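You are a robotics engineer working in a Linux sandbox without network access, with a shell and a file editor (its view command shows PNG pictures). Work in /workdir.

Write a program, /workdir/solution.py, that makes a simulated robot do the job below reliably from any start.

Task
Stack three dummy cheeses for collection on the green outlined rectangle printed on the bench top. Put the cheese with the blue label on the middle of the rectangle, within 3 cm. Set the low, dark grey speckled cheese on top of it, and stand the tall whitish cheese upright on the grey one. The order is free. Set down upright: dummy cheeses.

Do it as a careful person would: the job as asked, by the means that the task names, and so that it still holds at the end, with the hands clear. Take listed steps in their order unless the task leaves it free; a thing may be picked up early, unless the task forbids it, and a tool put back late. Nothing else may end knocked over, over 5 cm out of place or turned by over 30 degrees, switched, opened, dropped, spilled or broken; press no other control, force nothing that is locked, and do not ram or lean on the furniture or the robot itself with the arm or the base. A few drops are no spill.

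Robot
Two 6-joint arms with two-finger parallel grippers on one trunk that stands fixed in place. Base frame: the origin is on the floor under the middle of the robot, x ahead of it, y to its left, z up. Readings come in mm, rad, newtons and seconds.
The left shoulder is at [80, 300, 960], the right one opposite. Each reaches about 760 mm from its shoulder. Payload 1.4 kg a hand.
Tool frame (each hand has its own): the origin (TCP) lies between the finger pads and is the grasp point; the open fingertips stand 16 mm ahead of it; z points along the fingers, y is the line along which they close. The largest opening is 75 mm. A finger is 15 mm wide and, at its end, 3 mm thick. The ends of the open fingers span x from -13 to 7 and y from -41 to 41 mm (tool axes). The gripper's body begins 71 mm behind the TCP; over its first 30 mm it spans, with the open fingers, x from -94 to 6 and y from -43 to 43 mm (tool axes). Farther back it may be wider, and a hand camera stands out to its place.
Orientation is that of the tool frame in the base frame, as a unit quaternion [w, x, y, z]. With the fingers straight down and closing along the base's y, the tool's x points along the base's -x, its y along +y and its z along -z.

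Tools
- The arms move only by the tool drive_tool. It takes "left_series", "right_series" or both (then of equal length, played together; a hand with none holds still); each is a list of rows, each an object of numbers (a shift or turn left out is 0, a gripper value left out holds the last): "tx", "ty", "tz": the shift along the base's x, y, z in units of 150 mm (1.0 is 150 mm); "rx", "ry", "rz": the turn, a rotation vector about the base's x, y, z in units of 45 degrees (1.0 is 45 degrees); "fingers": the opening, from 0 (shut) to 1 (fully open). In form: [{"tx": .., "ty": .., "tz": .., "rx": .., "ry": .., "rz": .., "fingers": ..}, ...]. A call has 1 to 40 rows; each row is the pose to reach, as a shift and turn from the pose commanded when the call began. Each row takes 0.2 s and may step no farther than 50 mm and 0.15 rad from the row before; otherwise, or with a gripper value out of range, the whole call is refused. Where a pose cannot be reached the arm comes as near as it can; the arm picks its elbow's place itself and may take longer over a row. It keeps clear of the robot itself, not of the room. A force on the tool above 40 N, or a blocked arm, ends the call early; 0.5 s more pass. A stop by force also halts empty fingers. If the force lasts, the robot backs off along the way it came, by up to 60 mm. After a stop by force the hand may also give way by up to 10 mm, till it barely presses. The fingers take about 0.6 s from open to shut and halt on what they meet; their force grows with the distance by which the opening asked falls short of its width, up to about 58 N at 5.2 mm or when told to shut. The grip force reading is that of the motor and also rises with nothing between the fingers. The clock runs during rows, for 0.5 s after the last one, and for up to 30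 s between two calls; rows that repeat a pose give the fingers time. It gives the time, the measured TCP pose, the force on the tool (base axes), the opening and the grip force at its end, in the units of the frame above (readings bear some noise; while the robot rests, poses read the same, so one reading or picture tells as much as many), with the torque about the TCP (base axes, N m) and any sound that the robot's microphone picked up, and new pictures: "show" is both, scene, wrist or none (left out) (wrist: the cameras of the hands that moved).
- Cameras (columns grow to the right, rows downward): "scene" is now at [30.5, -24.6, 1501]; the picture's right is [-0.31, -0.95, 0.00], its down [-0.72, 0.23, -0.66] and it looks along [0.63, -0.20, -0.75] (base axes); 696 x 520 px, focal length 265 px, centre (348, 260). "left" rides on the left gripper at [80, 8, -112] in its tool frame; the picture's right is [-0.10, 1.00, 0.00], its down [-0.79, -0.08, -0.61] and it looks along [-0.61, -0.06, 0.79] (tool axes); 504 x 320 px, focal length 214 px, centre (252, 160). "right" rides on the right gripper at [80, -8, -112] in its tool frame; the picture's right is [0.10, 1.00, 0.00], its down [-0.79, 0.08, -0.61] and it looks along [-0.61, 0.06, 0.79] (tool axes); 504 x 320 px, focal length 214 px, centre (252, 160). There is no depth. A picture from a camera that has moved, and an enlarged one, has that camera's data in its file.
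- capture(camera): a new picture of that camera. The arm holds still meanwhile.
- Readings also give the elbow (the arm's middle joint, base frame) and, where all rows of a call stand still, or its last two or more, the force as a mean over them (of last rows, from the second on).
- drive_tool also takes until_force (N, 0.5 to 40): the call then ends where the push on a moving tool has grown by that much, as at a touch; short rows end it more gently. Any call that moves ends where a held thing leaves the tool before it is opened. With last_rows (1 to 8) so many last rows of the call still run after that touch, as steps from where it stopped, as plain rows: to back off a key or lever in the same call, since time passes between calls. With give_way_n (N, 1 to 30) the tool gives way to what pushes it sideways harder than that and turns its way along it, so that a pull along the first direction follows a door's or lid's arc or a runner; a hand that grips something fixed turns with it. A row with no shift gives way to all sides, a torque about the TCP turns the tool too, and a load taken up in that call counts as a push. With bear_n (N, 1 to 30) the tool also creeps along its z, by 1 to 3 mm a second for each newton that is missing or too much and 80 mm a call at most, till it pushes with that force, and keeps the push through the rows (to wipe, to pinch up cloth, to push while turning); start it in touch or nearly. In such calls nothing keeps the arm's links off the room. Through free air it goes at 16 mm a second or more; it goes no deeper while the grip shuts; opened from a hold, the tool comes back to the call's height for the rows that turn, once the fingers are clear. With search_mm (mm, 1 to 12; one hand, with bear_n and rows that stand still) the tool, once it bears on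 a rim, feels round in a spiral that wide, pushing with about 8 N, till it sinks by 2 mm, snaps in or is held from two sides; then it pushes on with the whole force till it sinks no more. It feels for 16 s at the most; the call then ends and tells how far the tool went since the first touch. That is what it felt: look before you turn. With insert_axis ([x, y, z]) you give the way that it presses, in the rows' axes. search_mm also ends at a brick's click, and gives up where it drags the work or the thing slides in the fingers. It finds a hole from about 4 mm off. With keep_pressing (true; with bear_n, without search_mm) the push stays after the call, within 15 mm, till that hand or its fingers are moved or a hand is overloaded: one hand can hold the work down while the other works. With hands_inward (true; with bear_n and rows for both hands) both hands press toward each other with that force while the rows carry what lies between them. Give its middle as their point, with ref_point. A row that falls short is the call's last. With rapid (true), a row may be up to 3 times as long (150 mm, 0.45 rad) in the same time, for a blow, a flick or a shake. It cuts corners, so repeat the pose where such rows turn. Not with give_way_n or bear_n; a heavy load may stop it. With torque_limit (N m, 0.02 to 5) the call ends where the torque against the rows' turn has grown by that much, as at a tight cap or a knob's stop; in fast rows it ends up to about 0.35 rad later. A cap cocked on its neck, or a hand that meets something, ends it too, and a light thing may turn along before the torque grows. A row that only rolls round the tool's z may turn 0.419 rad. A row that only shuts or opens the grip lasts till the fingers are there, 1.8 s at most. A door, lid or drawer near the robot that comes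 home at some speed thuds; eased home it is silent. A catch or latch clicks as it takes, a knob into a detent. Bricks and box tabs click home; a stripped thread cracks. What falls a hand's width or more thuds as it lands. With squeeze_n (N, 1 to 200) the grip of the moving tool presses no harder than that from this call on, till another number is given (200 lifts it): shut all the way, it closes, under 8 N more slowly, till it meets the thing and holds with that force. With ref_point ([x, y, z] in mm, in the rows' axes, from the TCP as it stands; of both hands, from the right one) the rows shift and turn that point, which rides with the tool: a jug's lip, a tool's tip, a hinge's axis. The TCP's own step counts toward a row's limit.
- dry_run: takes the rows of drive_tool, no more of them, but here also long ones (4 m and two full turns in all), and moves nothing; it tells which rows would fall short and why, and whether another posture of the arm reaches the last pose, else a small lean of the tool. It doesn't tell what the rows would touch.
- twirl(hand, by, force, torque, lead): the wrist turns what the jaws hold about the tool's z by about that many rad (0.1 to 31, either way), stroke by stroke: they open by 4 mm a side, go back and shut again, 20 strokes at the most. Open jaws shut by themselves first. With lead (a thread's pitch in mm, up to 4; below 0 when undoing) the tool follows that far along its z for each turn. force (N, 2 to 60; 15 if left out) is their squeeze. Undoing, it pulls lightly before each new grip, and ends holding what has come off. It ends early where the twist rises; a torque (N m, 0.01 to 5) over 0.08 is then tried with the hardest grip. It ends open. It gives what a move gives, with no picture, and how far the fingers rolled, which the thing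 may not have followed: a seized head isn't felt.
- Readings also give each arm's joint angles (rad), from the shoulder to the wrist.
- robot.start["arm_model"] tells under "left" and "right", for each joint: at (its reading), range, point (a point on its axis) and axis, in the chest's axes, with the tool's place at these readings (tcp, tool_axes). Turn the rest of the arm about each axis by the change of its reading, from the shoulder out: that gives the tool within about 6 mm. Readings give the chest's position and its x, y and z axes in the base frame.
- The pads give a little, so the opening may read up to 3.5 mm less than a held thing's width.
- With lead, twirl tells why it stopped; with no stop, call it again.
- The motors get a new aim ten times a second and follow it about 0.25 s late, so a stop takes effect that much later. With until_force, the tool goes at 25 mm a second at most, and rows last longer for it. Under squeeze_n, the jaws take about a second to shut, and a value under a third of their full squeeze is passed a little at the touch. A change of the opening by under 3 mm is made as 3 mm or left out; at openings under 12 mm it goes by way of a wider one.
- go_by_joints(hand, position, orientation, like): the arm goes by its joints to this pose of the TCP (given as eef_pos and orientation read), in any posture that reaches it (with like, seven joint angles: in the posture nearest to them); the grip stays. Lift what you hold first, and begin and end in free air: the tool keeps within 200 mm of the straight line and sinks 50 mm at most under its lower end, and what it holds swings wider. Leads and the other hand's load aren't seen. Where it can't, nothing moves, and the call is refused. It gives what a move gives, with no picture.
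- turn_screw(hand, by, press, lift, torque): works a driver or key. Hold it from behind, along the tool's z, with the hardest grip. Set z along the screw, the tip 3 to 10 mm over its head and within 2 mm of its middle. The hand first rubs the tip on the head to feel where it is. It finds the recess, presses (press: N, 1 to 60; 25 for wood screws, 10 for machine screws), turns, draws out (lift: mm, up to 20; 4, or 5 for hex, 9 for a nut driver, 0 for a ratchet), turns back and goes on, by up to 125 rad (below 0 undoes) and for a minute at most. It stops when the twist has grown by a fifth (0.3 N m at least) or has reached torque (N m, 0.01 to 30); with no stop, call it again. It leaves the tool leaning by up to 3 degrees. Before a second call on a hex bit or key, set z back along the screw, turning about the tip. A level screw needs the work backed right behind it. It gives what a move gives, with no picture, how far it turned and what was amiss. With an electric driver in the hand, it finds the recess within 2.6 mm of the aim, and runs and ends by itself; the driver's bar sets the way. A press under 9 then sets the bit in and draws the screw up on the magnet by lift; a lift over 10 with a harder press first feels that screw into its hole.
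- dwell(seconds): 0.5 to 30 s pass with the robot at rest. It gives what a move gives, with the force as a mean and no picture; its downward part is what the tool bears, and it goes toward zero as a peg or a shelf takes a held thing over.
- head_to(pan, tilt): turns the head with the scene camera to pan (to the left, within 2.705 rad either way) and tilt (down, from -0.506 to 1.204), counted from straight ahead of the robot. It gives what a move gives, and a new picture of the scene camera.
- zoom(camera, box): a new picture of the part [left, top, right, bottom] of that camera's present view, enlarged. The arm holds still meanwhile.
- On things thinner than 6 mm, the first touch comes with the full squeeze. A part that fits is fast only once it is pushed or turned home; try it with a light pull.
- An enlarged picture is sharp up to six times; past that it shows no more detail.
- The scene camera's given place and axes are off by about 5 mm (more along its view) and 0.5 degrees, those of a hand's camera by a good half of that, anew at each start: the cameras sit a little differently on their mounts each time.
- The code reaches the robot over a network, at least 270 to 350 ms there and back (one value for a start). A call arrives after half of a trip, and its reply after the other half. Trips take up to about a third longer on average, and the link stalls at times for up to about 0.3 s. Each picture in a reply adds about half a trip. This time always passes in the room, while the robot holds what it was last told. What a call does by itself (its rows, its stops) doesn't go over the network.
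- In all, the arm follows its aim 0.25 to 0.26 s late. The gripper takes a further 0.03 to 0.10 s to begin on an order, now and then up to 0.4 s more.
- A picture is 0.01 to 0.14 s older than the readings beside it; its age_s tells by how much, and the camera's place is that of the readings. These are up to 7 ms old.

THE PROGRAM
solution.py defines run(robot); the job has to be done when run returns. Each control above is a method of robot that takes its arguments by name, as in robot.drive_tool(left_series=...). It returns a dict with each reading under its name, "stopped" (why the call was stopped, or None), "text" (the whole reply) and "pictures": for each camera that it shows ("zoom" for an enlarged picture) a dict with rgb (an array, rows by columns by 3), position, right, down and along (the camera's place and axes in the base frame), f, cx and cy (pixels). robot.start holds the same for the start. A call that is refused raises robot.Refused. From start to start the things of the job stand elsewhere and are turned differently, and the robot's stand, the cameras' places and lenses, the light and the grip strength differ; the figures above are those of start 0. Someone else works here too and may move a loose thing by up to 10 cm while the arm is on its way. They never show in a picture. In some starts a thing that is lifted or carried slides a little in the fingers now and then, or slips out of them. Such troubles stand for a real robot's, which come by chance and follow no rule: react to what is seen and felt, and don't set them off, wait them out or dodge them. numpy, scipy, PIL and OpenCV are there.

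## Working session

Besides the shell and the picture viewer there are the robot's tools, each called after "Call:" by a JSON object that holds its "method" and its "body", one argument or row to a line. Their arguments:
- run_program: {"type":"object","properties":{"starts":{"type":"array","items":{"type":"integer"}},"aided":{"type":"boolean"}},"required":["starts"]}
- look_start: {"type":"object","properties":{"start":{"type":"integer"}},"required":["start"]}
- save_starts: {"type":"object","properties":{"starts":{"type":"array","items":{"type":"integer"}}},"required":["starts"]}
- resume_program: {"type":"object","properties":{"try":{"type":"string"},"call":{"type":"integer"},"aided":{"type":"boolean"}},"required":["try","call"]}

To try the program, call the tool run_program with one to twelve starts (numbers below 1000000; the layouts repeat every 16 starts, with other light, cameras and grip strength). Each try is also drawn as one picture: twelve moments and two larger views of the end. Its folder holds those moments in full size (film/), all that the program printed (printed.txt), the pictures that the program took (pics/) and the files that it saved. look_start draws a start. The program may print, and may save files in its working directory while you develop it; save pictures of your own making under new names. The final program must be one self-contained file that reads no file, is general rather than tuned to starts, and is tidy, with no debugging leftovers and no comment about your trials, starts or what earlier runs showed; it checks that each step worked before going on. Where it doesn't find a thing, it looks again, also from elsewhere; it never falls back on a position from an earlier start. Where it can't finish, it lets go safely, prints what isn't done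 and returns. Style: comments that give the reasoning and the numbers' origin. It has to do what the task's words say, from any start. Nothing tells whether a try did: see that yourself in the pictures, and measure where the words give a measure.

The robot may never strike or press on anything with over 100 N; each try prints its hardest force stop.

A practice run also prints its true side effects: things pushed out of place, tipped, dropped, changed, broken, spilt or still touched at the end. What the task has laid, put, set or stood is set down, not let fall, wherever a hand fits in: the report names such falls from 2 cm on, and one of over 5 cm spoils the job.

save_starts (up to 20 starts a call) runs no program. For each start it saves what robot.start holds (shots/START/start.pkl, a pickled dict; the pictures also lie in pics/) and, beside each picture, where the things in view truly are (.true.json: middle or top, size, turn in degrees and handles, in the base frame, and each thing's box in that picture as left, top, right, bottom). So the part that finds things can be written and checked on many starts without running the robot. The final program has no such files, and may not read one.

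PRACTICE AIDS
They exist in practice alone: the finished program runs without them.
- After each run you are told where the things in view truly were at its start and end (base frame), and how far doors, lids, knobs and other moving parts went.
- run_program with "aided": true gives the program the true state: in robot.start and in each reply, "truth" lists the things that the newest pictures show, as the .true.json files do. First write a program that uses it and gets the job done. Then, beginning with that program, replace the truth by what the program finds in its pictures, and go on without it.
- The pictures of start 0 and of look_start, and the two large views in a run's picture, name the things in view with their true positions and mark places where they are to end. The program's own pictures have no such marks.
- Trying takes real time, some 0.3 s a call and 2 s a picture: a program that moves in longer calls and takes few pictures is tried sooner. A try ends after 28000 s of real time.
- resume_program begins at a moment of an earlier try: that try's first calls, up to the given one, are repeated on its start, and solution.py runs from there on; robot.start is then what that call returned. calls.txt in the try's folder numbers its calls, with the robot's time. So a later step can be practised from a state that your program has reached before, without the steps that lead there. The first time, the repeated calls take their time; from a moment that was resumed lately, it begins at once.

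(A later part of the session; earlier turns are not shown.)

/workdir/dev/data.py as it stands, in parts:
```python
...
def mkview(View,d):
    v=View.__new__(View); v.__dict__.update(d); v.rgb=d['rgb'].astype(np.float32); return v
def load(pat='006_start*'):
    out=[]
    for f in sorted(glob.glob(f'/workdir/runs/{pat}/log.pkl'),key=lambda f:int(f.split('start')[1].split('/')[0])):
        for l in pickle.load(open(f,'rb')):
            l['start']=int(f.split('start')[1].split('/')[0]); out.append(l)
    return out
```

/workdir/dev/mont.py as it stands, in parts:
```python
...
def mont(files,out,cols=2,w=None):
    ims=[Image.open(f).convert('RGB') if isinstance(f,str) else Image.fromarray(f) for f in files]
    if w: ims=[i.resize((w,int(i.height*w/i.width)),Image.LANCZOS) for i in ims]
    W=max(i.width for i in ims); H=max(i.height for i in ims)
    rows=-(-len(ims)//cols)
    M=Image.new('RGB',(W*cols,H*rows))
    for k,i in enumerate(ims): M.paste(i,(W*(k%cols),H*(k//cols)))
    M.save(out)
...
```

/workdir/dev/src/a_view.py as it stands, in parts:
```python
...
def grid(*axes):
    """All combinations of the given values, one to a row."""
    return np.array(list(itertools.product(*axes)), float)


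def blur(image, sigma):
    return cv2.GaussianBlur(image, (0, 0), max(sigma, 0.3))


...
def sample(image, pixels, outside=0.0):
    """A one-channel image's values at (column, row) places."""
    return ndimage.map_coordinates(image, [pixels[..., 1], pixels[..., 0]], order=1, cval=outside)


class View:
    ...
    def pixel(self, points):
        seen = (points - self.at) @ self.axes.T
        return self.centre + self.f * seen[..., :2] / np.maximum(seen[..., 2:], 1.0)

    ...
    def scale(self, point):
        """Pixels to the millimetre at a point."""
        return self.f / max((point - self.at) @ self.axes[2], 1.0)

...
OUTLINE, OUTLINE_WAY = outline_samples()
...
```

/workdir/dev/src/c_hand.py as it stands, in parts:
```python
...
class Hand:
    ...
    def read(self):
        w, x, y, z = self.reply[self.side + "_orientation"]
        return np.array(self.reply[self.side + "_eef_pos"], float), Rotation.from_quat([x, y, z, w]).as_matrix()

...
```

```bash
cd /workdir/dev && cat src/d_plan.py src/x_aided.py
```

```text
# ---------------------------------------------------------------- planning

def hand_balls():
    """The open hand as balls (x, y, z, radius; tool axes), from the robot's description.

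    The camera is a 24 mm cube behind its lens, on a stalk. When the hand leans it hangs
    underneath, 136 mm behind the TCP, and is what limits the lean near the bench.
    """
    def chain(first, last, count):
        return np.linspace(first, last, count)

    half = np.r_[chain((3, 40, 12, 4), (0, 44, -20, 7), 5), chain((-2, 47, -35, 10), (-6, 51, -69, 13), 3),
                 chain((-10, 40, 8, 4), (-80, 51, -69, 13), 6), chain((-10, 15, -86, 18), (-10, 45, -86, 18), 2),
                 [(85, 8, -118, 15)]]
    middle = np.r_[chain((70, 0, -121, 13), (0, 0, -121, 13), 5), chain((-43, 0, -110, 38), (-43, 0, -190, 38), 3)]
    return np.r_[half, half * [1, -1, 1, 1], middle]


HAND_BALLS = hand_balls()
CAMERA_BALL = HAND_BALLS[HAND_BALLS[:, 0].argmax()]
LEANS = np.radians(np.arange(34, 62, 2))
SWINGS = np.radians(np.arange(-50, 51, 10))  # of the fingers, off the line from the arm's foot
SPARE_REACH = 8.0    # room for the trims and for what the hand camera corrects
LOOK_BACK = 100.0    # from this far back along the fingers the hand camera sees a cheese whole
DETOUR_COST = 30.0   # a second move is worth about this many millimetres of missing room
HOVER = 20.0
CARRY_GAP = 16.0     # under a carried cheese: enough for the arm's sag, and harmless if it slips


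def balls_at(poses):
    return poses[..., None, :3] + HAND_BALLS[:, :3] @ np.swapaxes(attitude(poses), -1, -2)


def hand_room(poses, others):
    """The least gap, at each pose, between the hand and some cheeses."""
    balls = balls_at(poses)
    room = np.full(poses.shape[:-1], np.inf)
    for other in others:
        beside = np.linalg.norm(balls[..., :2] - other.middle[:2], axis=-1) - other.spread
        above = balls[..., 2] - other.top
        room = np.minimum(room, (np.hypot(np.maximum(beside, 0), np.maximum(above, 0)) - HAND_BALLS[:, 3]).min(-1))
    return room


def camera_room(poses, bench):
    return poses[..., 2] + attitude(poses)[..., 2, :] @ CAMERA_BALL[:3] - CAMERA_BALL[3] - bench


def route(start, goal, others, bench, load=None):
    """A straight way between two poses, raised wherever the hand or its load passes near a cheese.

    load is the held cheese's (spread, depth under the TCP). A load stays low for as long as it can.
    """
    count = int(max(np.linalg.norm((goal - start)[:3]) / 25, np.abs(goal - start)[3:].max() / 0.1)) + 2
    path = np.linspace(start, goal, count)
    balls = balls_at(path)
    depths = path[:, None, 2] - balls[..., 2] + HAND_BALLS[:, 3]
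    lowest = np.full(count, bench + load[1] + CARRY_GAP) if load else path[:, 2].copy()
    for other in others:
        # 35 mm to the side covers one step of the path and the corner that the trailing arm cuts.
        near = np.linalg.norm(balls[..., :2] - other.middle[:2], axis=-1) < other.spread + HAND_BALLS[:, 3] + 35
        lowest = np.maximum(lowest, np.where(near, other.top + depths + CARRY_GAP, 0).max(1))
        if load:
            near = np.linalg.norm(path[:, :2] - other.middle[:2], axis=-1) < other.spread + load[0] + 35
            lowest = np.maximum(lowest, near * (other.top + load[1] + CARRY_GAP))
    path[:, 2] = lowest
    path[[0, -1], 2] = np.maximum(lowest[[0, -1]], [start[2], goal[2]])
    return np.vstack([path, goal])


def pose_cost(hand, poses, others, bench):
    """How awkward it is to come down along the fingers to each pose and rise from it; inf if it can't be."""
    stations = [poses, shifted(poses, CARRY_GAP * UP), backed_off(poses, 40), backed_off(poses, LOOK_BACK)]
    reach = np.min([hand.reach_left(station) for station in stations], 0)
    room = np.min([hand_room(station, others) for station in stations], 0)
    under = camera_room(poses, bench)
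    cost = np.maximum(22 - reach, 0) + 2 * np.maximum(22 - room, 0) + 1.5 * np.maximum(24 - under, 0)
    return np.where((reach > SPARE_REACH) & (room > 3) & (under > 9), cost, np.inf)


def grip_costs(hand, kind, middles, others, bench):
    """For a cheese at each of some places, and for each lean: the best pose of the hand, and its cost."""
    poses = np.zeros((len(middles), len(LEANS), len(SWINGS), 5))
    poses[..., :3] = (middles + (kind.grip - kind.height / 2) * UP)[:, None, None]
    poses[..., 3] = hand.bearing(middles.T)[:, None, None] + SWINGS
    poses[..., 4] = LEANS[:, None]
    costs = pose_cost(hand, poses.reshape(-1, 5), others, bench).reshape(poses.shape[:3]) + 15 * np.abs(SWINGS)
    return costs.min(2), np.take_along_axis(poses, costs.argmin(2)[..., None, None], 2)[:, :, 0]


def plan_move(hands, cheese, goals, spots, others, bench):
    """The next (hand, pick pose, place pose, arrives) that brings a cheese to one of some goals, or None.

    The lean is the same at both ends of a move, so that the cheese stays level. Where no hand can
    do both ends well with one lean, the cheese goes by way of a free spot on the bench.
    """
    kind = cheese.kind
    middles = np.vstack([cheese.middle, goals, spots])
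    ends = [grip_costs(hand, kind, middles, others, bench) for hand in hands]
    costs = np.array([cost for cost, _ in ends])
    onward = (costs + costs[:, 1:1 + len(goals)].min(1, keepdims=True)).min((0, 2)) + DETOUR_COST
    onward[0], onward[1:1 + len(goals)] = np.inf, 0
    total = costs[:, :1] + costs + (onward + 0.02 * np.linalg.norm(middles - cheese.middle, axis=1))[:, None]
    for best in np.argsort(total, axis=None)[:np.isfinite(total).sum()]:
        which, target, lean = np.unravel_index(best, total.shape)
        pick, place = ends[which][1][[0, target], lean]
        way = route(pick, shifted(place, HOVER * UP), others, bench, (cheese.spread, kind.grip))
        if hands[which].reach_left(way).min() > SPARE_REACH / 2:
            return hands[which], pick, place, target <= len(goals)
    return None

import pickle, collections
np.set_printoptions(suppress=True)
Kind=collections.namedtuple('Kind','name radius height grip')
KINDS=[Kind('blue',30,36,22),Kind('grey',31,34,22),Kind('tall',26,58,35)]
class Cheese:
    def __init__(s,kind,middle): s.kind=kind; s.middle=np.array(middle,float); s.spread=kind.radius; s.half_height=kind.height/2
    @property
    def top(s): return s.middle[2]+s.half_height
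def cube(p,r): return p+grid(*[(-r,r)]*3)
class Spy:
    def __init__(s,r): s.r=r; s.start=r.start; s.Refused=r.Refused; s.truth={}; s.note(r.start)
    def note(s,o):
        t=o.get('truth') or []
        if isinstance(t,dict): t=t.get('things',[])
        for th in t: s.truth[th['name']]=th
    def __getattr__(s,n):
        def f(**k):
            o=getattr(s.r,n)(**k); s.note(o)
            if o.get('stopped'): print('STOP',o['stopped'])
            return o
        return f
    def T(s,n): return [t for k,t in s.truth.items() if n in k][0]
def run(robot):
    robot=Spy(robot); log=[]
    try: job(robot,log)
    except Trouble as e: print('trouble',e); robot.dwell(seconds=2)
    pickle.dump(log,open('log.pkl','wb'))
def job(robot,log):
    out=open('notes.txt','w')
    def note(*a): print(*a,file=out,flush=True)
    whole=View(robot.head_to(pan=0,tilt=.82)['pictures']['scene'])
    v=View(zoom(robot,'scene',whole,grid((350,780),(-330,330),(930,))))
    sh,R,m=search_outline(v); note('mark',sh,m)
    v2=View(zoom(robot,'scene',whole,m+1.2*OUTLINE@R.T))
    sh,R,m=fit_outline(v2,green_ink(v2,v2.scale(m)),R,m)
    g=robot.T('green'); note('mark',sh,m-g['top'],np.degrees(R[:2,2]))
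    A=turn(np.arctan2(R[1,0],R[0,0])*UP); lev=A@R.T; whole.correct(lev,m); v.correct(lev,m); bench=m[2]
    dy=(np.arctan2(R[1,0],R[0,0])-np.radians(g['yaw'])+np.pi/2)%np.pi-np.pi/2
    def true(k): return m+turn(dy*UP)@(np.array(robot.T(k.name)['centre'])-g['top'])
    def rec(tag,view,k=None,h=None):
        d=dict(view.__dict__); d['rgb']=view.rgb.astype(np.uint8)
        log.append(dict(tag=tag,view=d,kind=k and k.name,true={q.name:true(q) for q in KINDS},tilt={q.name:robot.T(q.name)['tilt'] for q in KINDS},mark=(A,m),hand=h and (h.side,h.tcp(),h.axes(),h.opening())))
        if h and k: note(' ',tag,k.name,'rel',((true(k)-h.tcp())@turn(h.pose()[3]*UP)).round(1),'tilt',robot.T(k.name)['tilt'],'open',h.opening(),h.reply[h.side+'_ft_force'],'trim',h.trim.round(1))
    def head(P): return View(zoom(robot,'scene',whole,P)).correct(lev,m)
    rec('wide',v)
    rec('group',head(np.vstack([cube(true(k),45) for k in KINDS])))
    hands=[Hand(robot,'right'),Hand(robot,'left')]
    def park(h): return np.r_[h.foot+[400,0,bench+170],0,np.radians(45)]
    for h in hands:
        p=h.pose(); p[2]=bench+60; h.move(p); h.note_fingers(); h.move(park(h)); h.note_fingers()
        az=h.bearing(m); p=np.r_[m-170*heading(az)+175*UP,az,np.radians(33)]
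        while h.reach_left(p)<10: p[:3]-=5*heading(az)+2*UP; p[4]+=.008
        h.move(p); ok=h.calibrate(A,m)
        note(h.side,ok,p.round(2),'twist',Rotation.from_matrix(h.twist).as_rotvec(degrees=True).round(1),'drift',h.drift.round(1),'mount',h.mount)
        log.append(dict(tag='fingers',hand=None,side=h.side,views=[dict(v.__dict__,rgb=v.rgb.astype(np.uint8)) for v in h.finger_views]))
        h.move(park(h))
    def transfer(k,h,pick,place,others):
        note(k.name,h.side,pick.round(2),place.round(2))
        def snap(tag,P): rec(tag,h.look(P),k,h)
        h.trim[:]=0
        h.move(route(h.pose(),backed_off(pick,LOOK_BACK),others,bench)); snap('pre',cube(true(k),45))
        new=true(k)+(k.grip-k.height/2)*UP
        if np.linalg.norm(new-pick[:3])>15: note('MOVED',new-pick[:3]); print('moved',k.name); h.move(route(h.pose(),park(h),others,bench)); return
        pick[:3]=new
        h.settle(backed_off(pick,45)); snap('near',cube(true(k),40))
        new=true(k)+(k.grip-k.height/2)*UP
        if np.linalg.norm(new-pick[:3])>5: note('MOVED late',new-pick[:3]); print('moved late',k.name); h.move(route(backed_off(pick,LOOK_BACK),park(h),others,bench)); return
        h.settle(pick,12); h.fingers(0,squeeze_n=20); pass
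        h.move(shifted(pick,CARRY_GAP*UP)); snap('lift',cube(h.tcp()-5*UP,38))
        over=shifted(place,HOVER*UP)
        h.move(route(h.pose(),over,others,bench,(k.radius,k.grip))); h.move(shifted(place,14*UP),5); snap('over',np.vstack([cube(h.tcp()-5*UP,34),cube(place[:3]-(k.grip+10)*UP,34)]))
        off=true(k)+(k.grip-k.height/2)*UP-h.tcp(); place=shifted(place,-off)
        if np.linalg.norm(off)>20 or h.opening()<40: print('LOST',k.name,off,h.opening()); raise Trouble('lost')
        for g_ in (9,4):
            h.move(shifted(place,g_*UP),5); miss=place[:3]+g_*UP-h.tcp(); note('  stage',g_,miss.round(1)); h.trim[:2]+=miss[:2]
        st=h.follow(shifted(place,-8*UP),5); note('  down',(h.tcp()-place[:3]).round(1),st)
        h.trim[2]=0; p=place.copy(); p[2]=h.tcp()[2]; h.follow(p); h.fingers(1)
        h.move(backed_off(p,LOOK_BACK),15); snap('after',cube(place[:3]-20*UP,50))
        note('  result',(true(k)-m).round(1))
        h.move(route(h.pose(),park(h),[Cheese(q,true(q)) for q in KINDS],bench))
        rec('group',head(np.vstack([cube(true(k),45) for k in KINDS])))
    z=bench
    for i,k in enumerate(KINDS):
        for attempt in range(4):
            goal=np.r_[(true(KINDS[i-1]) if i else m)[:2],z+k.height/2]
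            c=Cheese(k,true(k)); others=[Cheese(q,true(q)) for q in KINDS if q is not k]
            if np.linalg.norm(c.middle-goal)<15: break
            B=turn(np.radians(g['yaw']+90)*UP)
            spots=np.array([p for p in m+grid(np.arange(-60,101,20),np.arange(-60,300,20),[k.height/2])@B.T if min(np.linalg.norm((o.middle-p)[:2]) for o in others)>90])
            plan=plan_move(hands,c,goal[None],spots,others,bench)
            if not plan: raise Trouble('no plan')
            h,pick,place,arr=plan; note('direct',arr)
            transfer(k,h,pick,place,others)
        z+=k.height
```

```bash
cd /workdir/dev && cat data.py mont.py t6.py t7.py
```

```text
import pickle,glob,numpy as np
np.set_printoptions(suppress=True,precision=2,linewidth=200)
def mkview(View,d):
    v=View.__new__(View); v.__dict__.update(d); v.rgb=d['rgb'].astype(np.float32); return v
def load(pat='006_start*'):
    out=[]
    for f in sorted(glob.glob(f'/workdir/runs/{pat}/log.pkl'),key=lambda f:int(f.split('start')[1].split('/')[0])):
        for l in pickle.load(open(f,'rb')):
            l['start']=int(f.split('start')[1].split('/')[0]); out.append(l)
    return out
import sys
from PIL import Image
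def mont(files,out,cols=2,w=None):
    ims=[Image.open(f).convert('RGB') if isinstance(f,str) else Image.fromarray(f) for f in files]
    if w: ims=[i.resize((w,int(i.height*w/i.width)),Image.LANCZOS) for i in ims]
    W=max(i.width for i in ims); H=max(i.height for i in ims)
    rows=-(-len(ims)//cols)
    M=Image.new('RGB',(W*cols,H*rows))
    for k,i in enumerate(ims): M.paste(i,(W*(k%cols),H*(k//cols)))
    M.save(out)
if __name__=='__main__':
    mont(sys.argv[4:],sys.argv[1],int(sys.argv[2]),int(sys.argv[3]) or None)
exec(open('src/a_view.py').read())
from data import *
from mont import mont
from scipy.optimize import minimize
NORM=heading(np.linspace(0,2*np.pi,64,endpoint=False))[:,:2]
def surf(R,H,taper,n,m):
    t=np.sin(np.linspace(-np.pi/2,np.pi/2,17)); t[0]=-.999;t[-1]=.999
    r=R*(1-taper*t)*(1-np.abs(t)**n)**(1/m)
    return (r[:,None,None]*heading(np.linspace(0,2*np.pi,32,endpoint=False))+t[:,None,None]*H/2*UP).reshape(-1,3)
def rim(v,P,K=64):
    px=v.pixel(P); hull=px[cv2.convexHull(px.astype(np.float32),returnPoints=False)[:,0]]
    hull=np.r_[hull,hull[:1]]; s=np.r_[0,np.cumsum(np.linalg.norm(np.diff(hull,axis=0),axis=1))]
    q=np.linspace(0,s[-1],K,endpoint=False); p=np.c_[np.interp(q,s,hull[:,0]),np.interp(q,s,hull[:,1])]
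    return p,unit(np.roll(p,-1,0)-np.roll(p,1,0))[:,::-1]*[1,-1]
import sys
CH,EPS,PW=map(float,sys.argv[1:4]) if len(sys.argv)>3 else (3,.03,2)
def edges(v,sc):
    light=np.log(v.rgb+15); g=light.mean(-1,keepdims=True)
    return blur(g+CH*(light-g),max(.8,.35*sc))
ST=np.arange(-16,16.01,.25)
def profiles(v,g,p,n,sc):
    t=n[:,::-1]*[1,-1]
    def rm(q): return cv2.remap(g,q.astype(np.float32),None,cv2.INTER_LINEAR,borderMode=cv2.BORDER_REPLICATE)
    pr=np.mean([rm(p[:,None]+sc*(ST[:,None]*n[:,None]+k*t[:,None])) for k in (-1,-.5,0,.5,1)],0)
    pr=np.sqrt((ndimage.gaussian_filter1d(pr,1,axis=1,order=1)**2).mean(-1))*4
    out=ndimage.uniform_filter1d(pr,11,axis=1)[:,np.minimum(np.arange(len(ST))+12,len(ST)-1)]
    peak=pr/(ndimage.maximum_filter1d(pr,9,axis=1)+1e-6)
    return peak**PW*np.maximum(pr-out,0)/(pr+out+EPS)
def fit(v,g,P,c):
    sc=v.scale(c); ray=unit(c-v.at); a=unit(np.cross(ray,UP)); B=np.array([a,np.cross(ray,a),ray])
    for steps,ds in ((np.arange(-10,10.1,.7),np.arange(-.06,.061,.02)),(np.arange(-1,1.1,.25),np.arange(-.03,.031,.005))):
        p,n=rim(v,c+P); E=profiles(v,g,p,n,sc)
        S=grid(steps,steps,ds*np.linalg.norm(c-v.at))@B
        P3=v.at+v.ray(p)*v.f/v.scale(c)
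        off=((v.pixel(P3+S[:,None])-p)*n).sum(-1)/sc
        q=ndimage.map_coordinates(E,[np.broadcast_to(np.arange(len(p)),off.shape),(off-ST[0])/.25],order=1).mean(1)
        c=c+S[q.argmax()]
    return c,q.max()
if __name__=='__main__':
  L=load(); ims=[]
  for k,x in (('blue',[29,36,.05,4,4]),('grey',[30,34,.05,4,4]),('tall',[24.5,58,.08,6,6])):
    D=[]
    for l in L:
        if (l['tag'] in('pre','near') and l['kind']==k) or (l['tag']=='group' and l['true'][k][2]<975 and np.linalg.norm(l['true']['grey']-l['true']['blue'])>50):
            if l['tilt'][k]>3: continue
            v=mkview(View,l['view']); c=l['true'][k]; D.append([v,edges(v,v.scale(c)),c,c,0,l['tag']])
    for it in range(5):
        P=surf(*x)
        for d in D: d[3],d[4]=fit(d[0],d[1],P,d[2])
        ratio={t:np.array([np.linalg.norm(d[2]-d[0].at)/np.linalg.norm(d[3]-d[0].at) for d in D if d[5]==t]) for t in ('pre','near','group')}
        if it==4: print(k,np.round(x,3),{t:(len(r),np.median(r).round(3),r.std().round(3)) for t,r in ratio.items()},np.percentile([d[4] for d in D],[0,10,50]))
        if it==4: break
        pre=[]
        for d in D:
            sc=d[0].scale(d[3]); p,n=rim(d[0],d[3]+P); pre.append((n,(d[0].pixel(d[3]+P)@n.T).max(0),profiles(d[0],d[1],p,n,sc),sc))
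        def f(y):
            y[1]=x[1]; P=surf(*(y*[1,1,.03,1,1])); t=0
            for d,(n,h,E,sc) in zip(D,pre):
                off=((d[0].pixel(d[3]+P)@n.T).max(0)-h)/sc
                t-=ndimage.map_coordinates(E,[np.arange(len(n)),(off-ST[0])/.25],order=1).mean()
            return t
        H=x[1]; x=minimize(f,np.array(x)/[1,1,.03,1,1],method='Nelder-Mead',options=dict(maxfev=200)).x*[1,1,.03,1,1]
        x[1]=H; x[0]*=np.median(np.r_[ratio['pre'],ratio['near']])
    for d in sorted(D,key=lambda d:d[4])[:2]+[d for d in D if d[5]=='near'][2:4]:
        im=d[0].rgb.astype(np.uint8).copy(); p=rim(d[0],d[3]+P)[0]
        for u in p: cv2.circle(im,tuple(np.rint(u).astype(int).tolist()),1,(255,0,0),-1)
        r=int(45*d[0].scale(d[3])); ims.append(cv2.resize(cv2.getRectSubPix(im,(2*r,2*r),tuple(p.mean(0))),(260,260)))
  mont(ims,'../pics/a.png',6)
from t6 import *
import t6
ST=np.arange(-30,30.01,.4)
def profiles(v,g,p,n,sc):
    t=n[:,::-1]*[1,-1]
    def rm(q): return cv2.remap(g,q.astype(np.float32),None,cv2.INTER_LINEAR,borderMode=cv2.BORDER_REPLICATE)
    pr=np.mean([rm(p[:,None]+sc*(ST[:,None]*n[:,None]+k*t[:,None])) for k in (-.8,0,.8)],0)
    pr=np.sqrt((np.gradient(pr,.4,axis=1)**2).mean(-1))
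    out=np.roll(ndimage.uniform_filter1d(pr,7,axis=1),-7,1)
    ins=np.roll(ndimage.uniform_filter1d(pr,13,axis=1),10,1)
    peak=pr/(ndimage.maximum_filter1d(pr,7,axis=1)+1e-6)
    return peak*np.maximum(pr-out,0)/(pr+out+.03)*np.minimum(ins/.015,1)
def trace(E,lim=5):
    keep=np.abs(ST)<=lim; s=ST[keep]; E=E[:,keep]-.006*s**2; K=len(E)
    pen=.15*(s[:,None]-s)**2; tot=np.zeros(len(s)); back=[]
    for row in np.r_[E,E]:
        c=tot-pen; back.append(c.argmax(1)); tot=c.max(1)+row
    i=tot.argmax(); path=[]
    for b in back[::-1]: path.append(i); i=b[i]
    path=np.roll(path[::-1][K//2:K//2+K],K//2)
    return s[path],np.maximum(E[np.arange(K),path],0)
def fit(v,g,P,c,others):
    sc=v.scale(c); ray=unit(c-v.at); a=unit(np.cross(ray,UP)); B=np.array([a,np.cross(ray,a),ray])
    def vis(p):
        w=v.holds(p,4*sc)
        for O in others:
            if np.linalg.norm(O.mean(0)-v.at)<np.linalg.norm(c-v.at):
                h=cv2.convexHull(v.pixel(O).astype(np.float32)); w&=np.array([cv2.pointPolygonTest(h,tuple(q),True)<-2*sc for q in p])
        return w
    p,n=rim(v,c+P); E=ndimage.gaussian_filter1d(profiles(v,g,p,n,sc),3,axis=1)*vis(p)[:,None]
    S=grid(np.arange(-14,15),np.arange(-14,15),[0])@B
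    off=((v.pixel(c+S)-v.pixel(c))@n.T)/sc
    q=np.max([E[np.arange(len(p)),np.rint((off+d-ST[0])/.4).astype(int)].mean(1) for d in (-1.5,0,1.5)],0); c=c+S[q.argmax()]
    for it in range(2):
        p,n=rim(v,c+P); o,w=trace(profiles(v,g,p,n,sc)*vis(p)[:,None]); pts=p+n*o[:,None]*sc
        h=(pts*n).sum(1)
        r=least_squares(lambda x:np.sqrt(w)*((v.pixel(c+x+P)@n.T).max(0)-h)/sc,np.zeros(3),loss='soft_l1',f_scale=.7); c=c+r.x
    return c,w[vis(p)].mean(),pts,n,w
if __name__=='__main__':
  L=load(); ims=[]; X=dict((('blue',[30,37,.05,5,4]),('grey',[31,35,.05,5,4]),('tall',[25.5,60,.06,8,5])))
  for k,x in X.items():
    D=[]
    for l in L:
        if (l['tag'] in('pre','near') and l['kind']==k) or (l['tag']=='group' and l['true'][k][2]<975 and np.linalg.norm(l['true']['grey']-l['true']['blue'])>50):
            if l['tilt'][k]>3: continue
            v=mkview(View,l['view']); c=l['true'][k]; D.append([v,edges(v,v.scale(c)),c,None,[l['true'][q]+surf(*X[q]) for q in X if q!=k],l['tag']])
    for it in range(3):
        P=surf(*x)
        for d in D: d[3]=fit(d[0],d[1],P,d[2],d[4])
        ratio={t:np.array([np.linalg.norm(d[2]-d[0].at)/np.linalg.norm(d[3][0]-d[0].at) for d in D if d[5]==t]) for t in ('pre','near','group')}
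        if it==2:
            print(k,np.round(x,3).tolist(),{t:(np.median(r).round(3),r.std().round(3)) for t,r in ratio.items()},np.percentile([d[3][1] for d in D],[0,10,50]),'rms',rms)
            e=np.array([d[0].on_level(d[0].pixel(d[3][0]),d[2][2])-d[2] for d in D if d[5]=='group']); print('  scene err',e.mean(0),e.std(0),np.abs(e).max(0))
            break
        def f(y):
            P=surf(*y); t=[]
            for d in D:
                c,q,pts,n,w=d[3]; v=d[0]; c=v.at+unit(c-v.at)*np.linalg.norm(d[2]-v.at); sc=v.scale(c)
                r=np.sqrt(w)*((v.pixel(c+P)@n.T).max(0)-(pts*n).sum(1))/sc; A=np.sqrt(w)[:,None]*n
                t.append(r-A@np.linalg.lstsq(A,r,rcond=None)[0])
            return np.concatenate(t)
        r=least_squares(f,x,loss='soft_l1',x_scale=[1,1,.03,1,1]); x=r.x; rms=r.fun.std().round(2)
    for d in sorted(D,key=lambda d:d[3][1])[:2]+[d for d in D if d[5]=='near'][2:4]:
        im=d[0].rgb.astype(np.uint8).copy(); p=rim(d[0],d[3][0]+P)[0]
        for u in p: cv2.circle(im,tuple(np.rint(u).astype(int).tolist()),1,(255,0,0),-1)
        for u in d[3][2]: cv2.circle(im,tuple(np.rint(u).astype(int).tolist()),0,(0,255,255),-1)
        r=int(45*d[0].scale(d[3][0])); ims.append(cv2.resize(cv2.getRectSubPix(im,(2*r,2*r),tuple(p.mean(0))),(250,250)))
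  mont(ims,'../pics/a.png',6)
```

```bash
cd /workdir/dev && cat > v1.py <<'E'
from data import *
from mont import mont
L=load()
mont([l['view']['rgb'] for l in L if l['tag']=='wide'],'../pics/a.png',3,600)
mont([l['view']['rgb'] for l in L if l['tag']=='over'][:20],'../pics/b.png',5,380)
G={}
for l in L:
    if l['tag']=='group': G[l['start']]=l['view']['rgb']
mont(list(G.values()),'../pics/c.png',4,460)
E
python3 v1.py
```

```text
(no output)
```

View /workdir/pics/a.png

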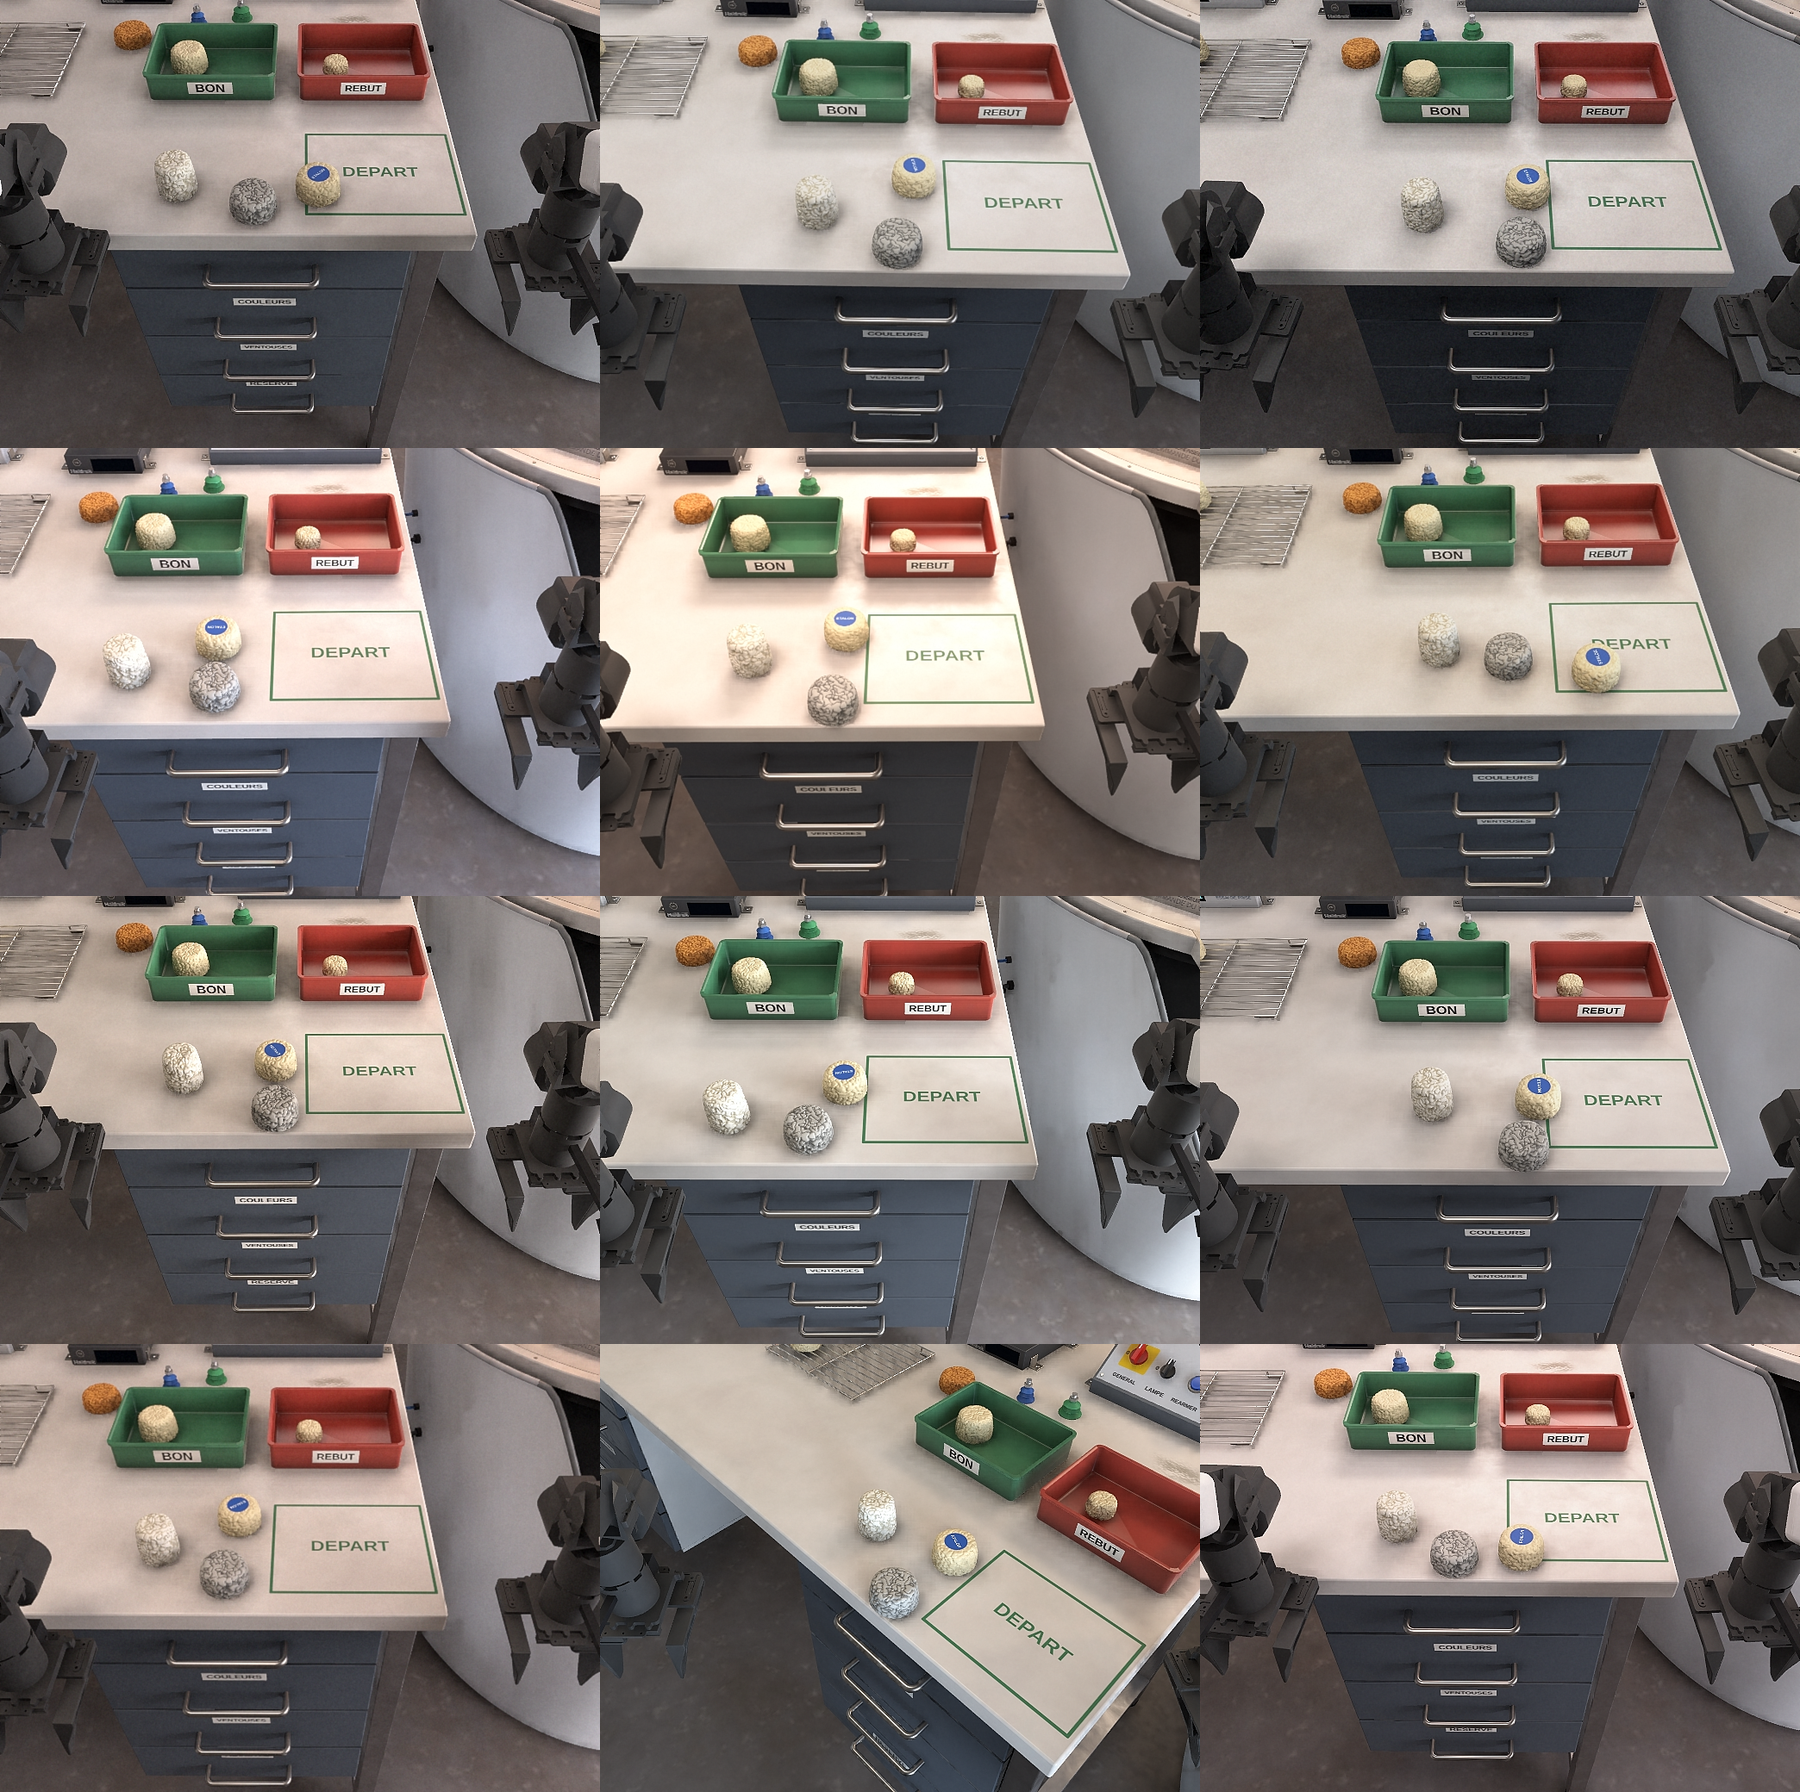

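View /workdir/pics/b.png

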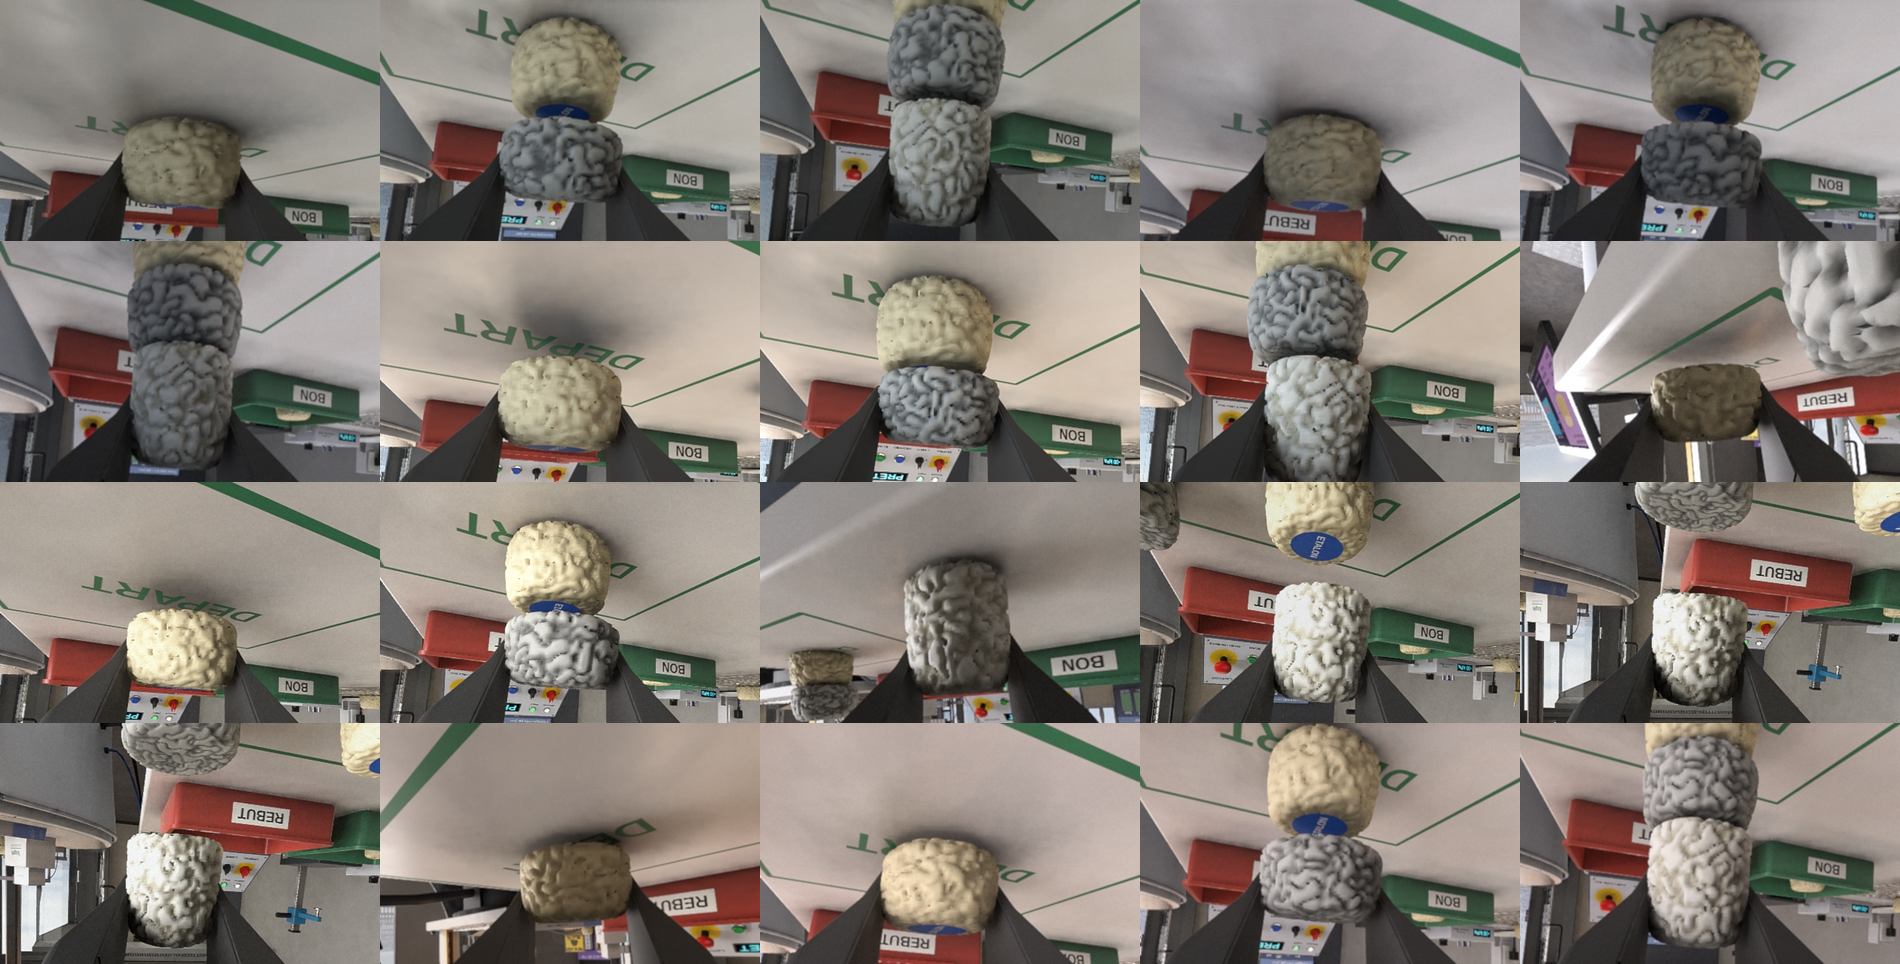

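View /workdir/pics/c.png

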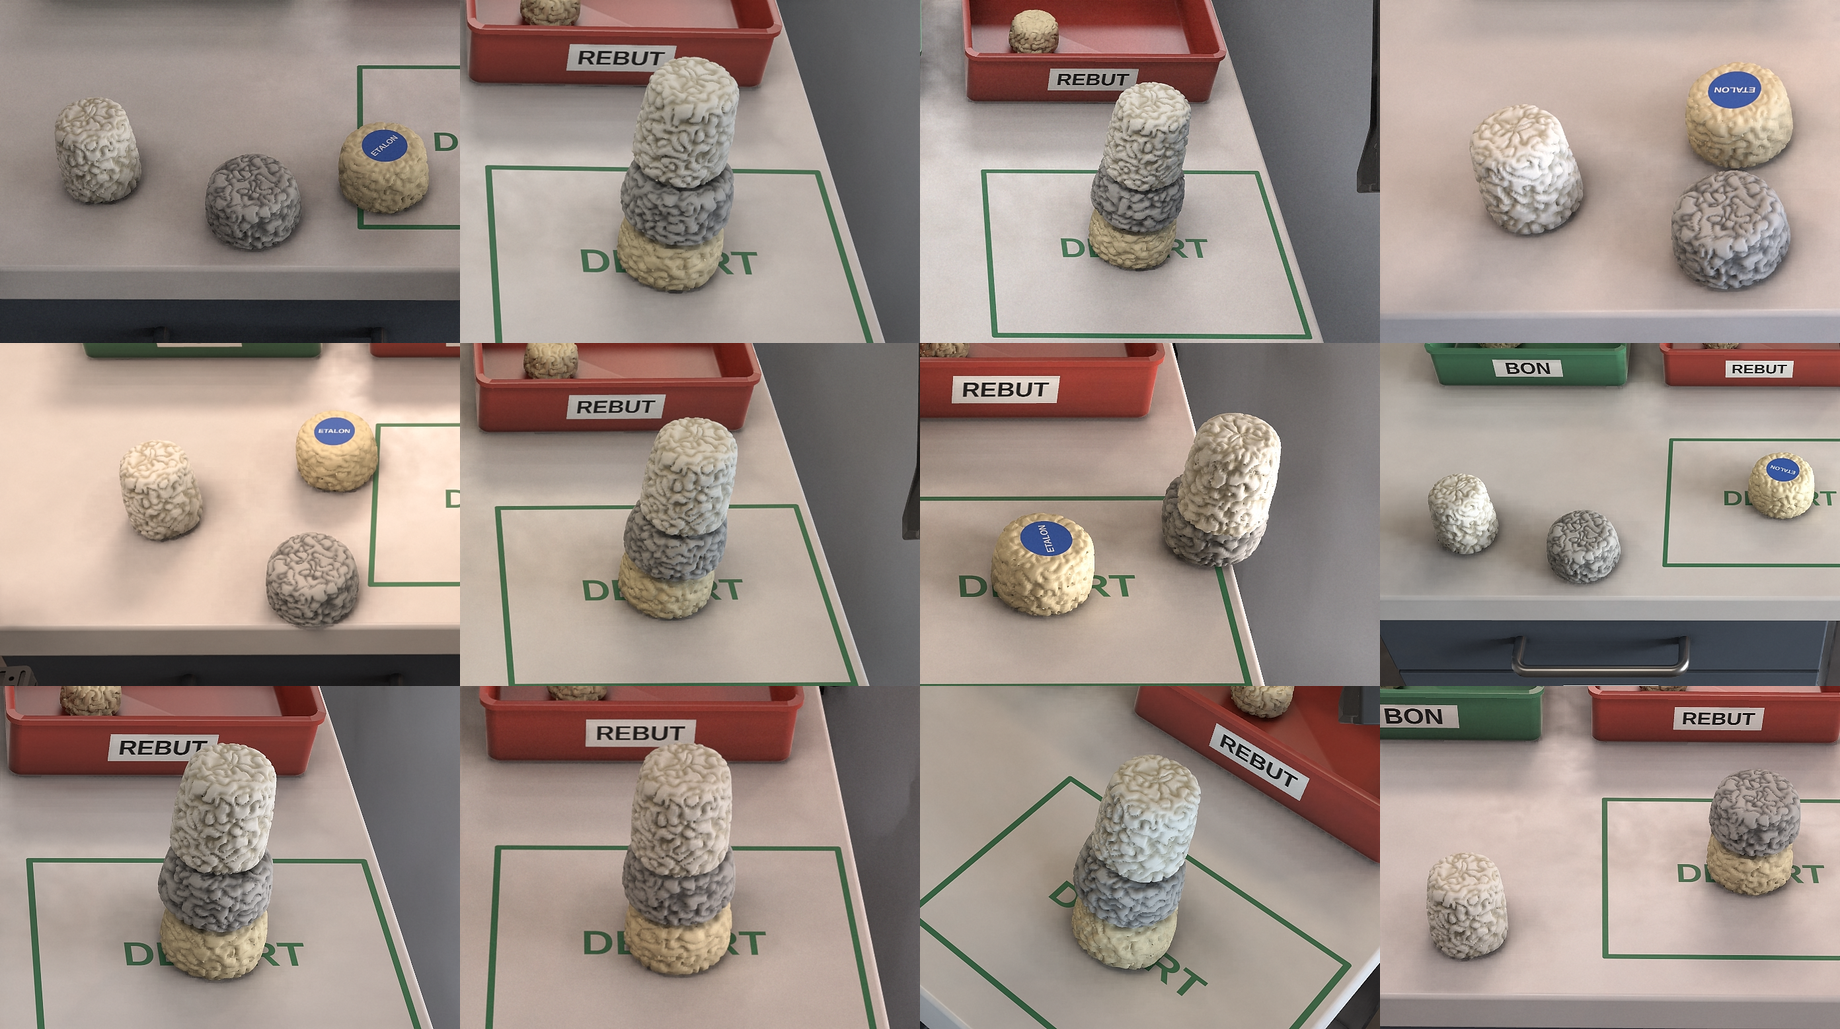

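```bash
cd /workdir/dev && cat > v2.py <<'E'
exec(open('src/a_view.py').read())
from data import *
from mont import mont
L=load('00[56]_start*')
def wrinkles(view,scale):
    light=np.log(blur(view.rgb.mean(-1),0.7*scale)+15)
    gy,gx=np.gradient(light*scale)
    a,b,c=[blur(t,3*scale) for t in (gx*gx,gy*gy,gx*gy)]
    return np.sqrt(np.maximum((a+b)/2-np.hypot((a-b)/2,c),0))
ims=[]
for l in L:
    if l['tag']!='wide': continue
    v=mkview(View,l['view']); A,m=l['mark']; sc=v.scale(m); w=wrinkles(v,sc)
    lg=np.log(blur(v.rgb,1)+15); ye=(lg[...,0]+lg[...,1])/2-lg[...,2]; gr=lg.mean(-1); rg=lg[...,0]-lg[...,1]
    bp=v.pixel(m+.7*OUTLINE@A.T); s=f"{l['start']:2d} sc {sc:.2f} bench w {np.median(sample(w,bp)):.4f} "
    for k,c in l['true'].items():
        p=v.pixel(c)+grid(*[np.arange(-16,17,2)]*2)*sc
        s+=f"| {k} w {np.percentile(sample(w,p),[10,50]).round(3).tolist()} y {np.percentile(sample(ye,p),70)-np.median(sample(ye,bp)):.2f} l {np.median(sample(gr,p))-np.median(sample(gr,bp)):.2f} rg {np.median(sample(rg,p))-np.median(sample(rg,bp)):.2f}"
    print(s)
    ims.append(cv2.applyColorMap(np.clip(w*8000,0,255).astype(np.uint8),cv2.COLORMAP_JET)[...,::-1].copy())
mont(ims[3:9],'../pics/a.png',3,560)
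E
python3 v2.py; cat ../shots/0/pics/*scene*.true.json | python3 -c "
import json,sys
d=json.load(sys.stdin)
for t in (d['things'] if isinstance(d,dict) else d): print(t['name'],t.get('centre'),t.get('size'))"
```

```text
 0 sc 0.88 bench w 0.0021 | blue w [0.016, 0.024] y 0.16 l -0.18 rg 0.02| grey w [0.035, 0.044] y -0.01 l -0.25 rg -0.02| tall w [0.022, 0.03] y 0.02 l -0.05 rg -0.02
 1 sc 0.82 bench w 0.0034 | blue w [0.033, 0.041] y 0.19 l -0.27 rg 0.02| grey w [0.059, 0.074] y 0.00 l -0.34 rg -0.02| tall w [0.035, 0.048] y 0.03 l -0.05 rg -0.03
 2 sc 0.86 bench w 0.0018 | blue w [0.015, 0.026] y 0.17 l -0.21 rg 0.02| grey w [0.041, 0.051] y 0.02 l -0.31 rg -0.00| tall w [0.021, 0.038] y 0.05 l -0.20 rg -0.00
 3 sc 0.86 bench w 0.0039 | blue w [0.022, 0.039] y 0.18 l -0.28 rg 0.03| grey w [0.055, 0.066] y 0.00 l -0.30 rg -0.01| tall w [0.031, 0.052] y 0.05 l -0.27 rg -0.00
 4 sc 0.86 bench w 0.0016 | blue w [0.021, 0.03] y 0.10 l -0.15 rg -0.03| grey w [0.044, 0.056] y -0.01 l -0.25 rg -0.01| tall w [0.01, 0.025] y -0.03 l 0.01 rg -0.06
 5 sc 0.86 bench w 0.0009 | blue w [0.013, 0.019] y 0.25 l -0.25 rg 0.04| grey w [0.037, 0.047] y 0.09 l -0.25 rg 0.10| tall w [0.013, 0.03] y 0.12 l -0.18 rg 0.08
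 6 sc 0.86 bench w 0.0022 | blue w [0.018, 0.027] y 0.17 l -0.22 rg 0.01| grey w [0.044, 0.053] y 0.04 l -0.32 rg 0.01| tall w [0.022, 0.036] y 0.06 l -0.13 rg -0.00
 7 sc 0.81 bench w 0.0026 | blue w [0.035, 0.058] y 0.17 l -0.29 rg 0.01| grey w [0.069, 0.085] y 0.01 l -0.39 rg -0.01| tall w [0.026, 0.06] y 0.03 l -0.09 rg -0.02
 7 sc 0.81 bench w 0.0026 | blue w [0.035, 0.058] y 0.17 l -0.29 rg 0.01| grey w [0.069, 0.085] y 0.01 l -0.39 rg -0.01| tall w [0.026, 0.06] y 0.03 l -0.09 rg -0.02
 8 sc 0.84 bench w 0.0015 | blue w [0.033, 0.047] y 0.13 l -0.13 rg -0.01| grey w [0.061, 0.079] y -0.01 l -0.24 rg -0.02| tall w [0.013, 0.039] y -0.01 l 0.07 rg -0.04
 9 sc 0.86 bench w 0.0016 | blue w [0.031, 0.038] y 0.17 l -0.26 rg 0.01| grey w [0.06, 0.073] y 0.01 l -0.38 rg -0.01| tall w [0.035, 0.049] y 0.05 l -0.11 rg -0.01
10 sc 0.85 bench w 0.0029 | blue w [0.019, 0.032] y 0.17 l -0.15 rg 0.02| grey w [0.04, 0.049] y -0.00 l -0.25 rg -0.02| tall w [0.024, 0.033] y 0.03 l 0.00 rg -0.02
14 sc 0.96 bench w 0.0014 | blue w [0.019, 0.046] y 0.08 l 0.02 rg -0.03| grey w [0.059, 0.072] y -0.01 l -0.19 rg -0.03| tall w [0.022, 0.037] y -0.04 l 0.14 rg -0.06
15 sc 0.82 bench w 0.0020 | blue w [0.022, 0.034] y 0.17 l -0.31 rg 0.03| grey w [0.055, 0.068] y 0.01 l -0.30 rg 0.01| tall w [0.028, 0.044] y 0.04 l -0.16 rg 0.00
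blue-labelled dummy cheese [538.0, 8.0, 948.0] [60.0, 60.0, 36.0]
green pick-up mark None [220.0, 170.0]
ash grey dummy cheese [443.0, 36.0, 947.0] [62.0, 62.0, 34.0]
tall white dummy cheese [500.0, 140.0, 959.0] [52.0, 52.0, 58.0]
top right drawer [579.0, 55.0, 798.0] None
reject tray [750.0, -100.0, 955.0] [200.0, 150.0, 50.0]
undersized dummy cheese [750.0, -60.0, 947.0] [42.0, 42.0, 26.0]
second right drawer [579.0, 55.0, 649.0] None
```

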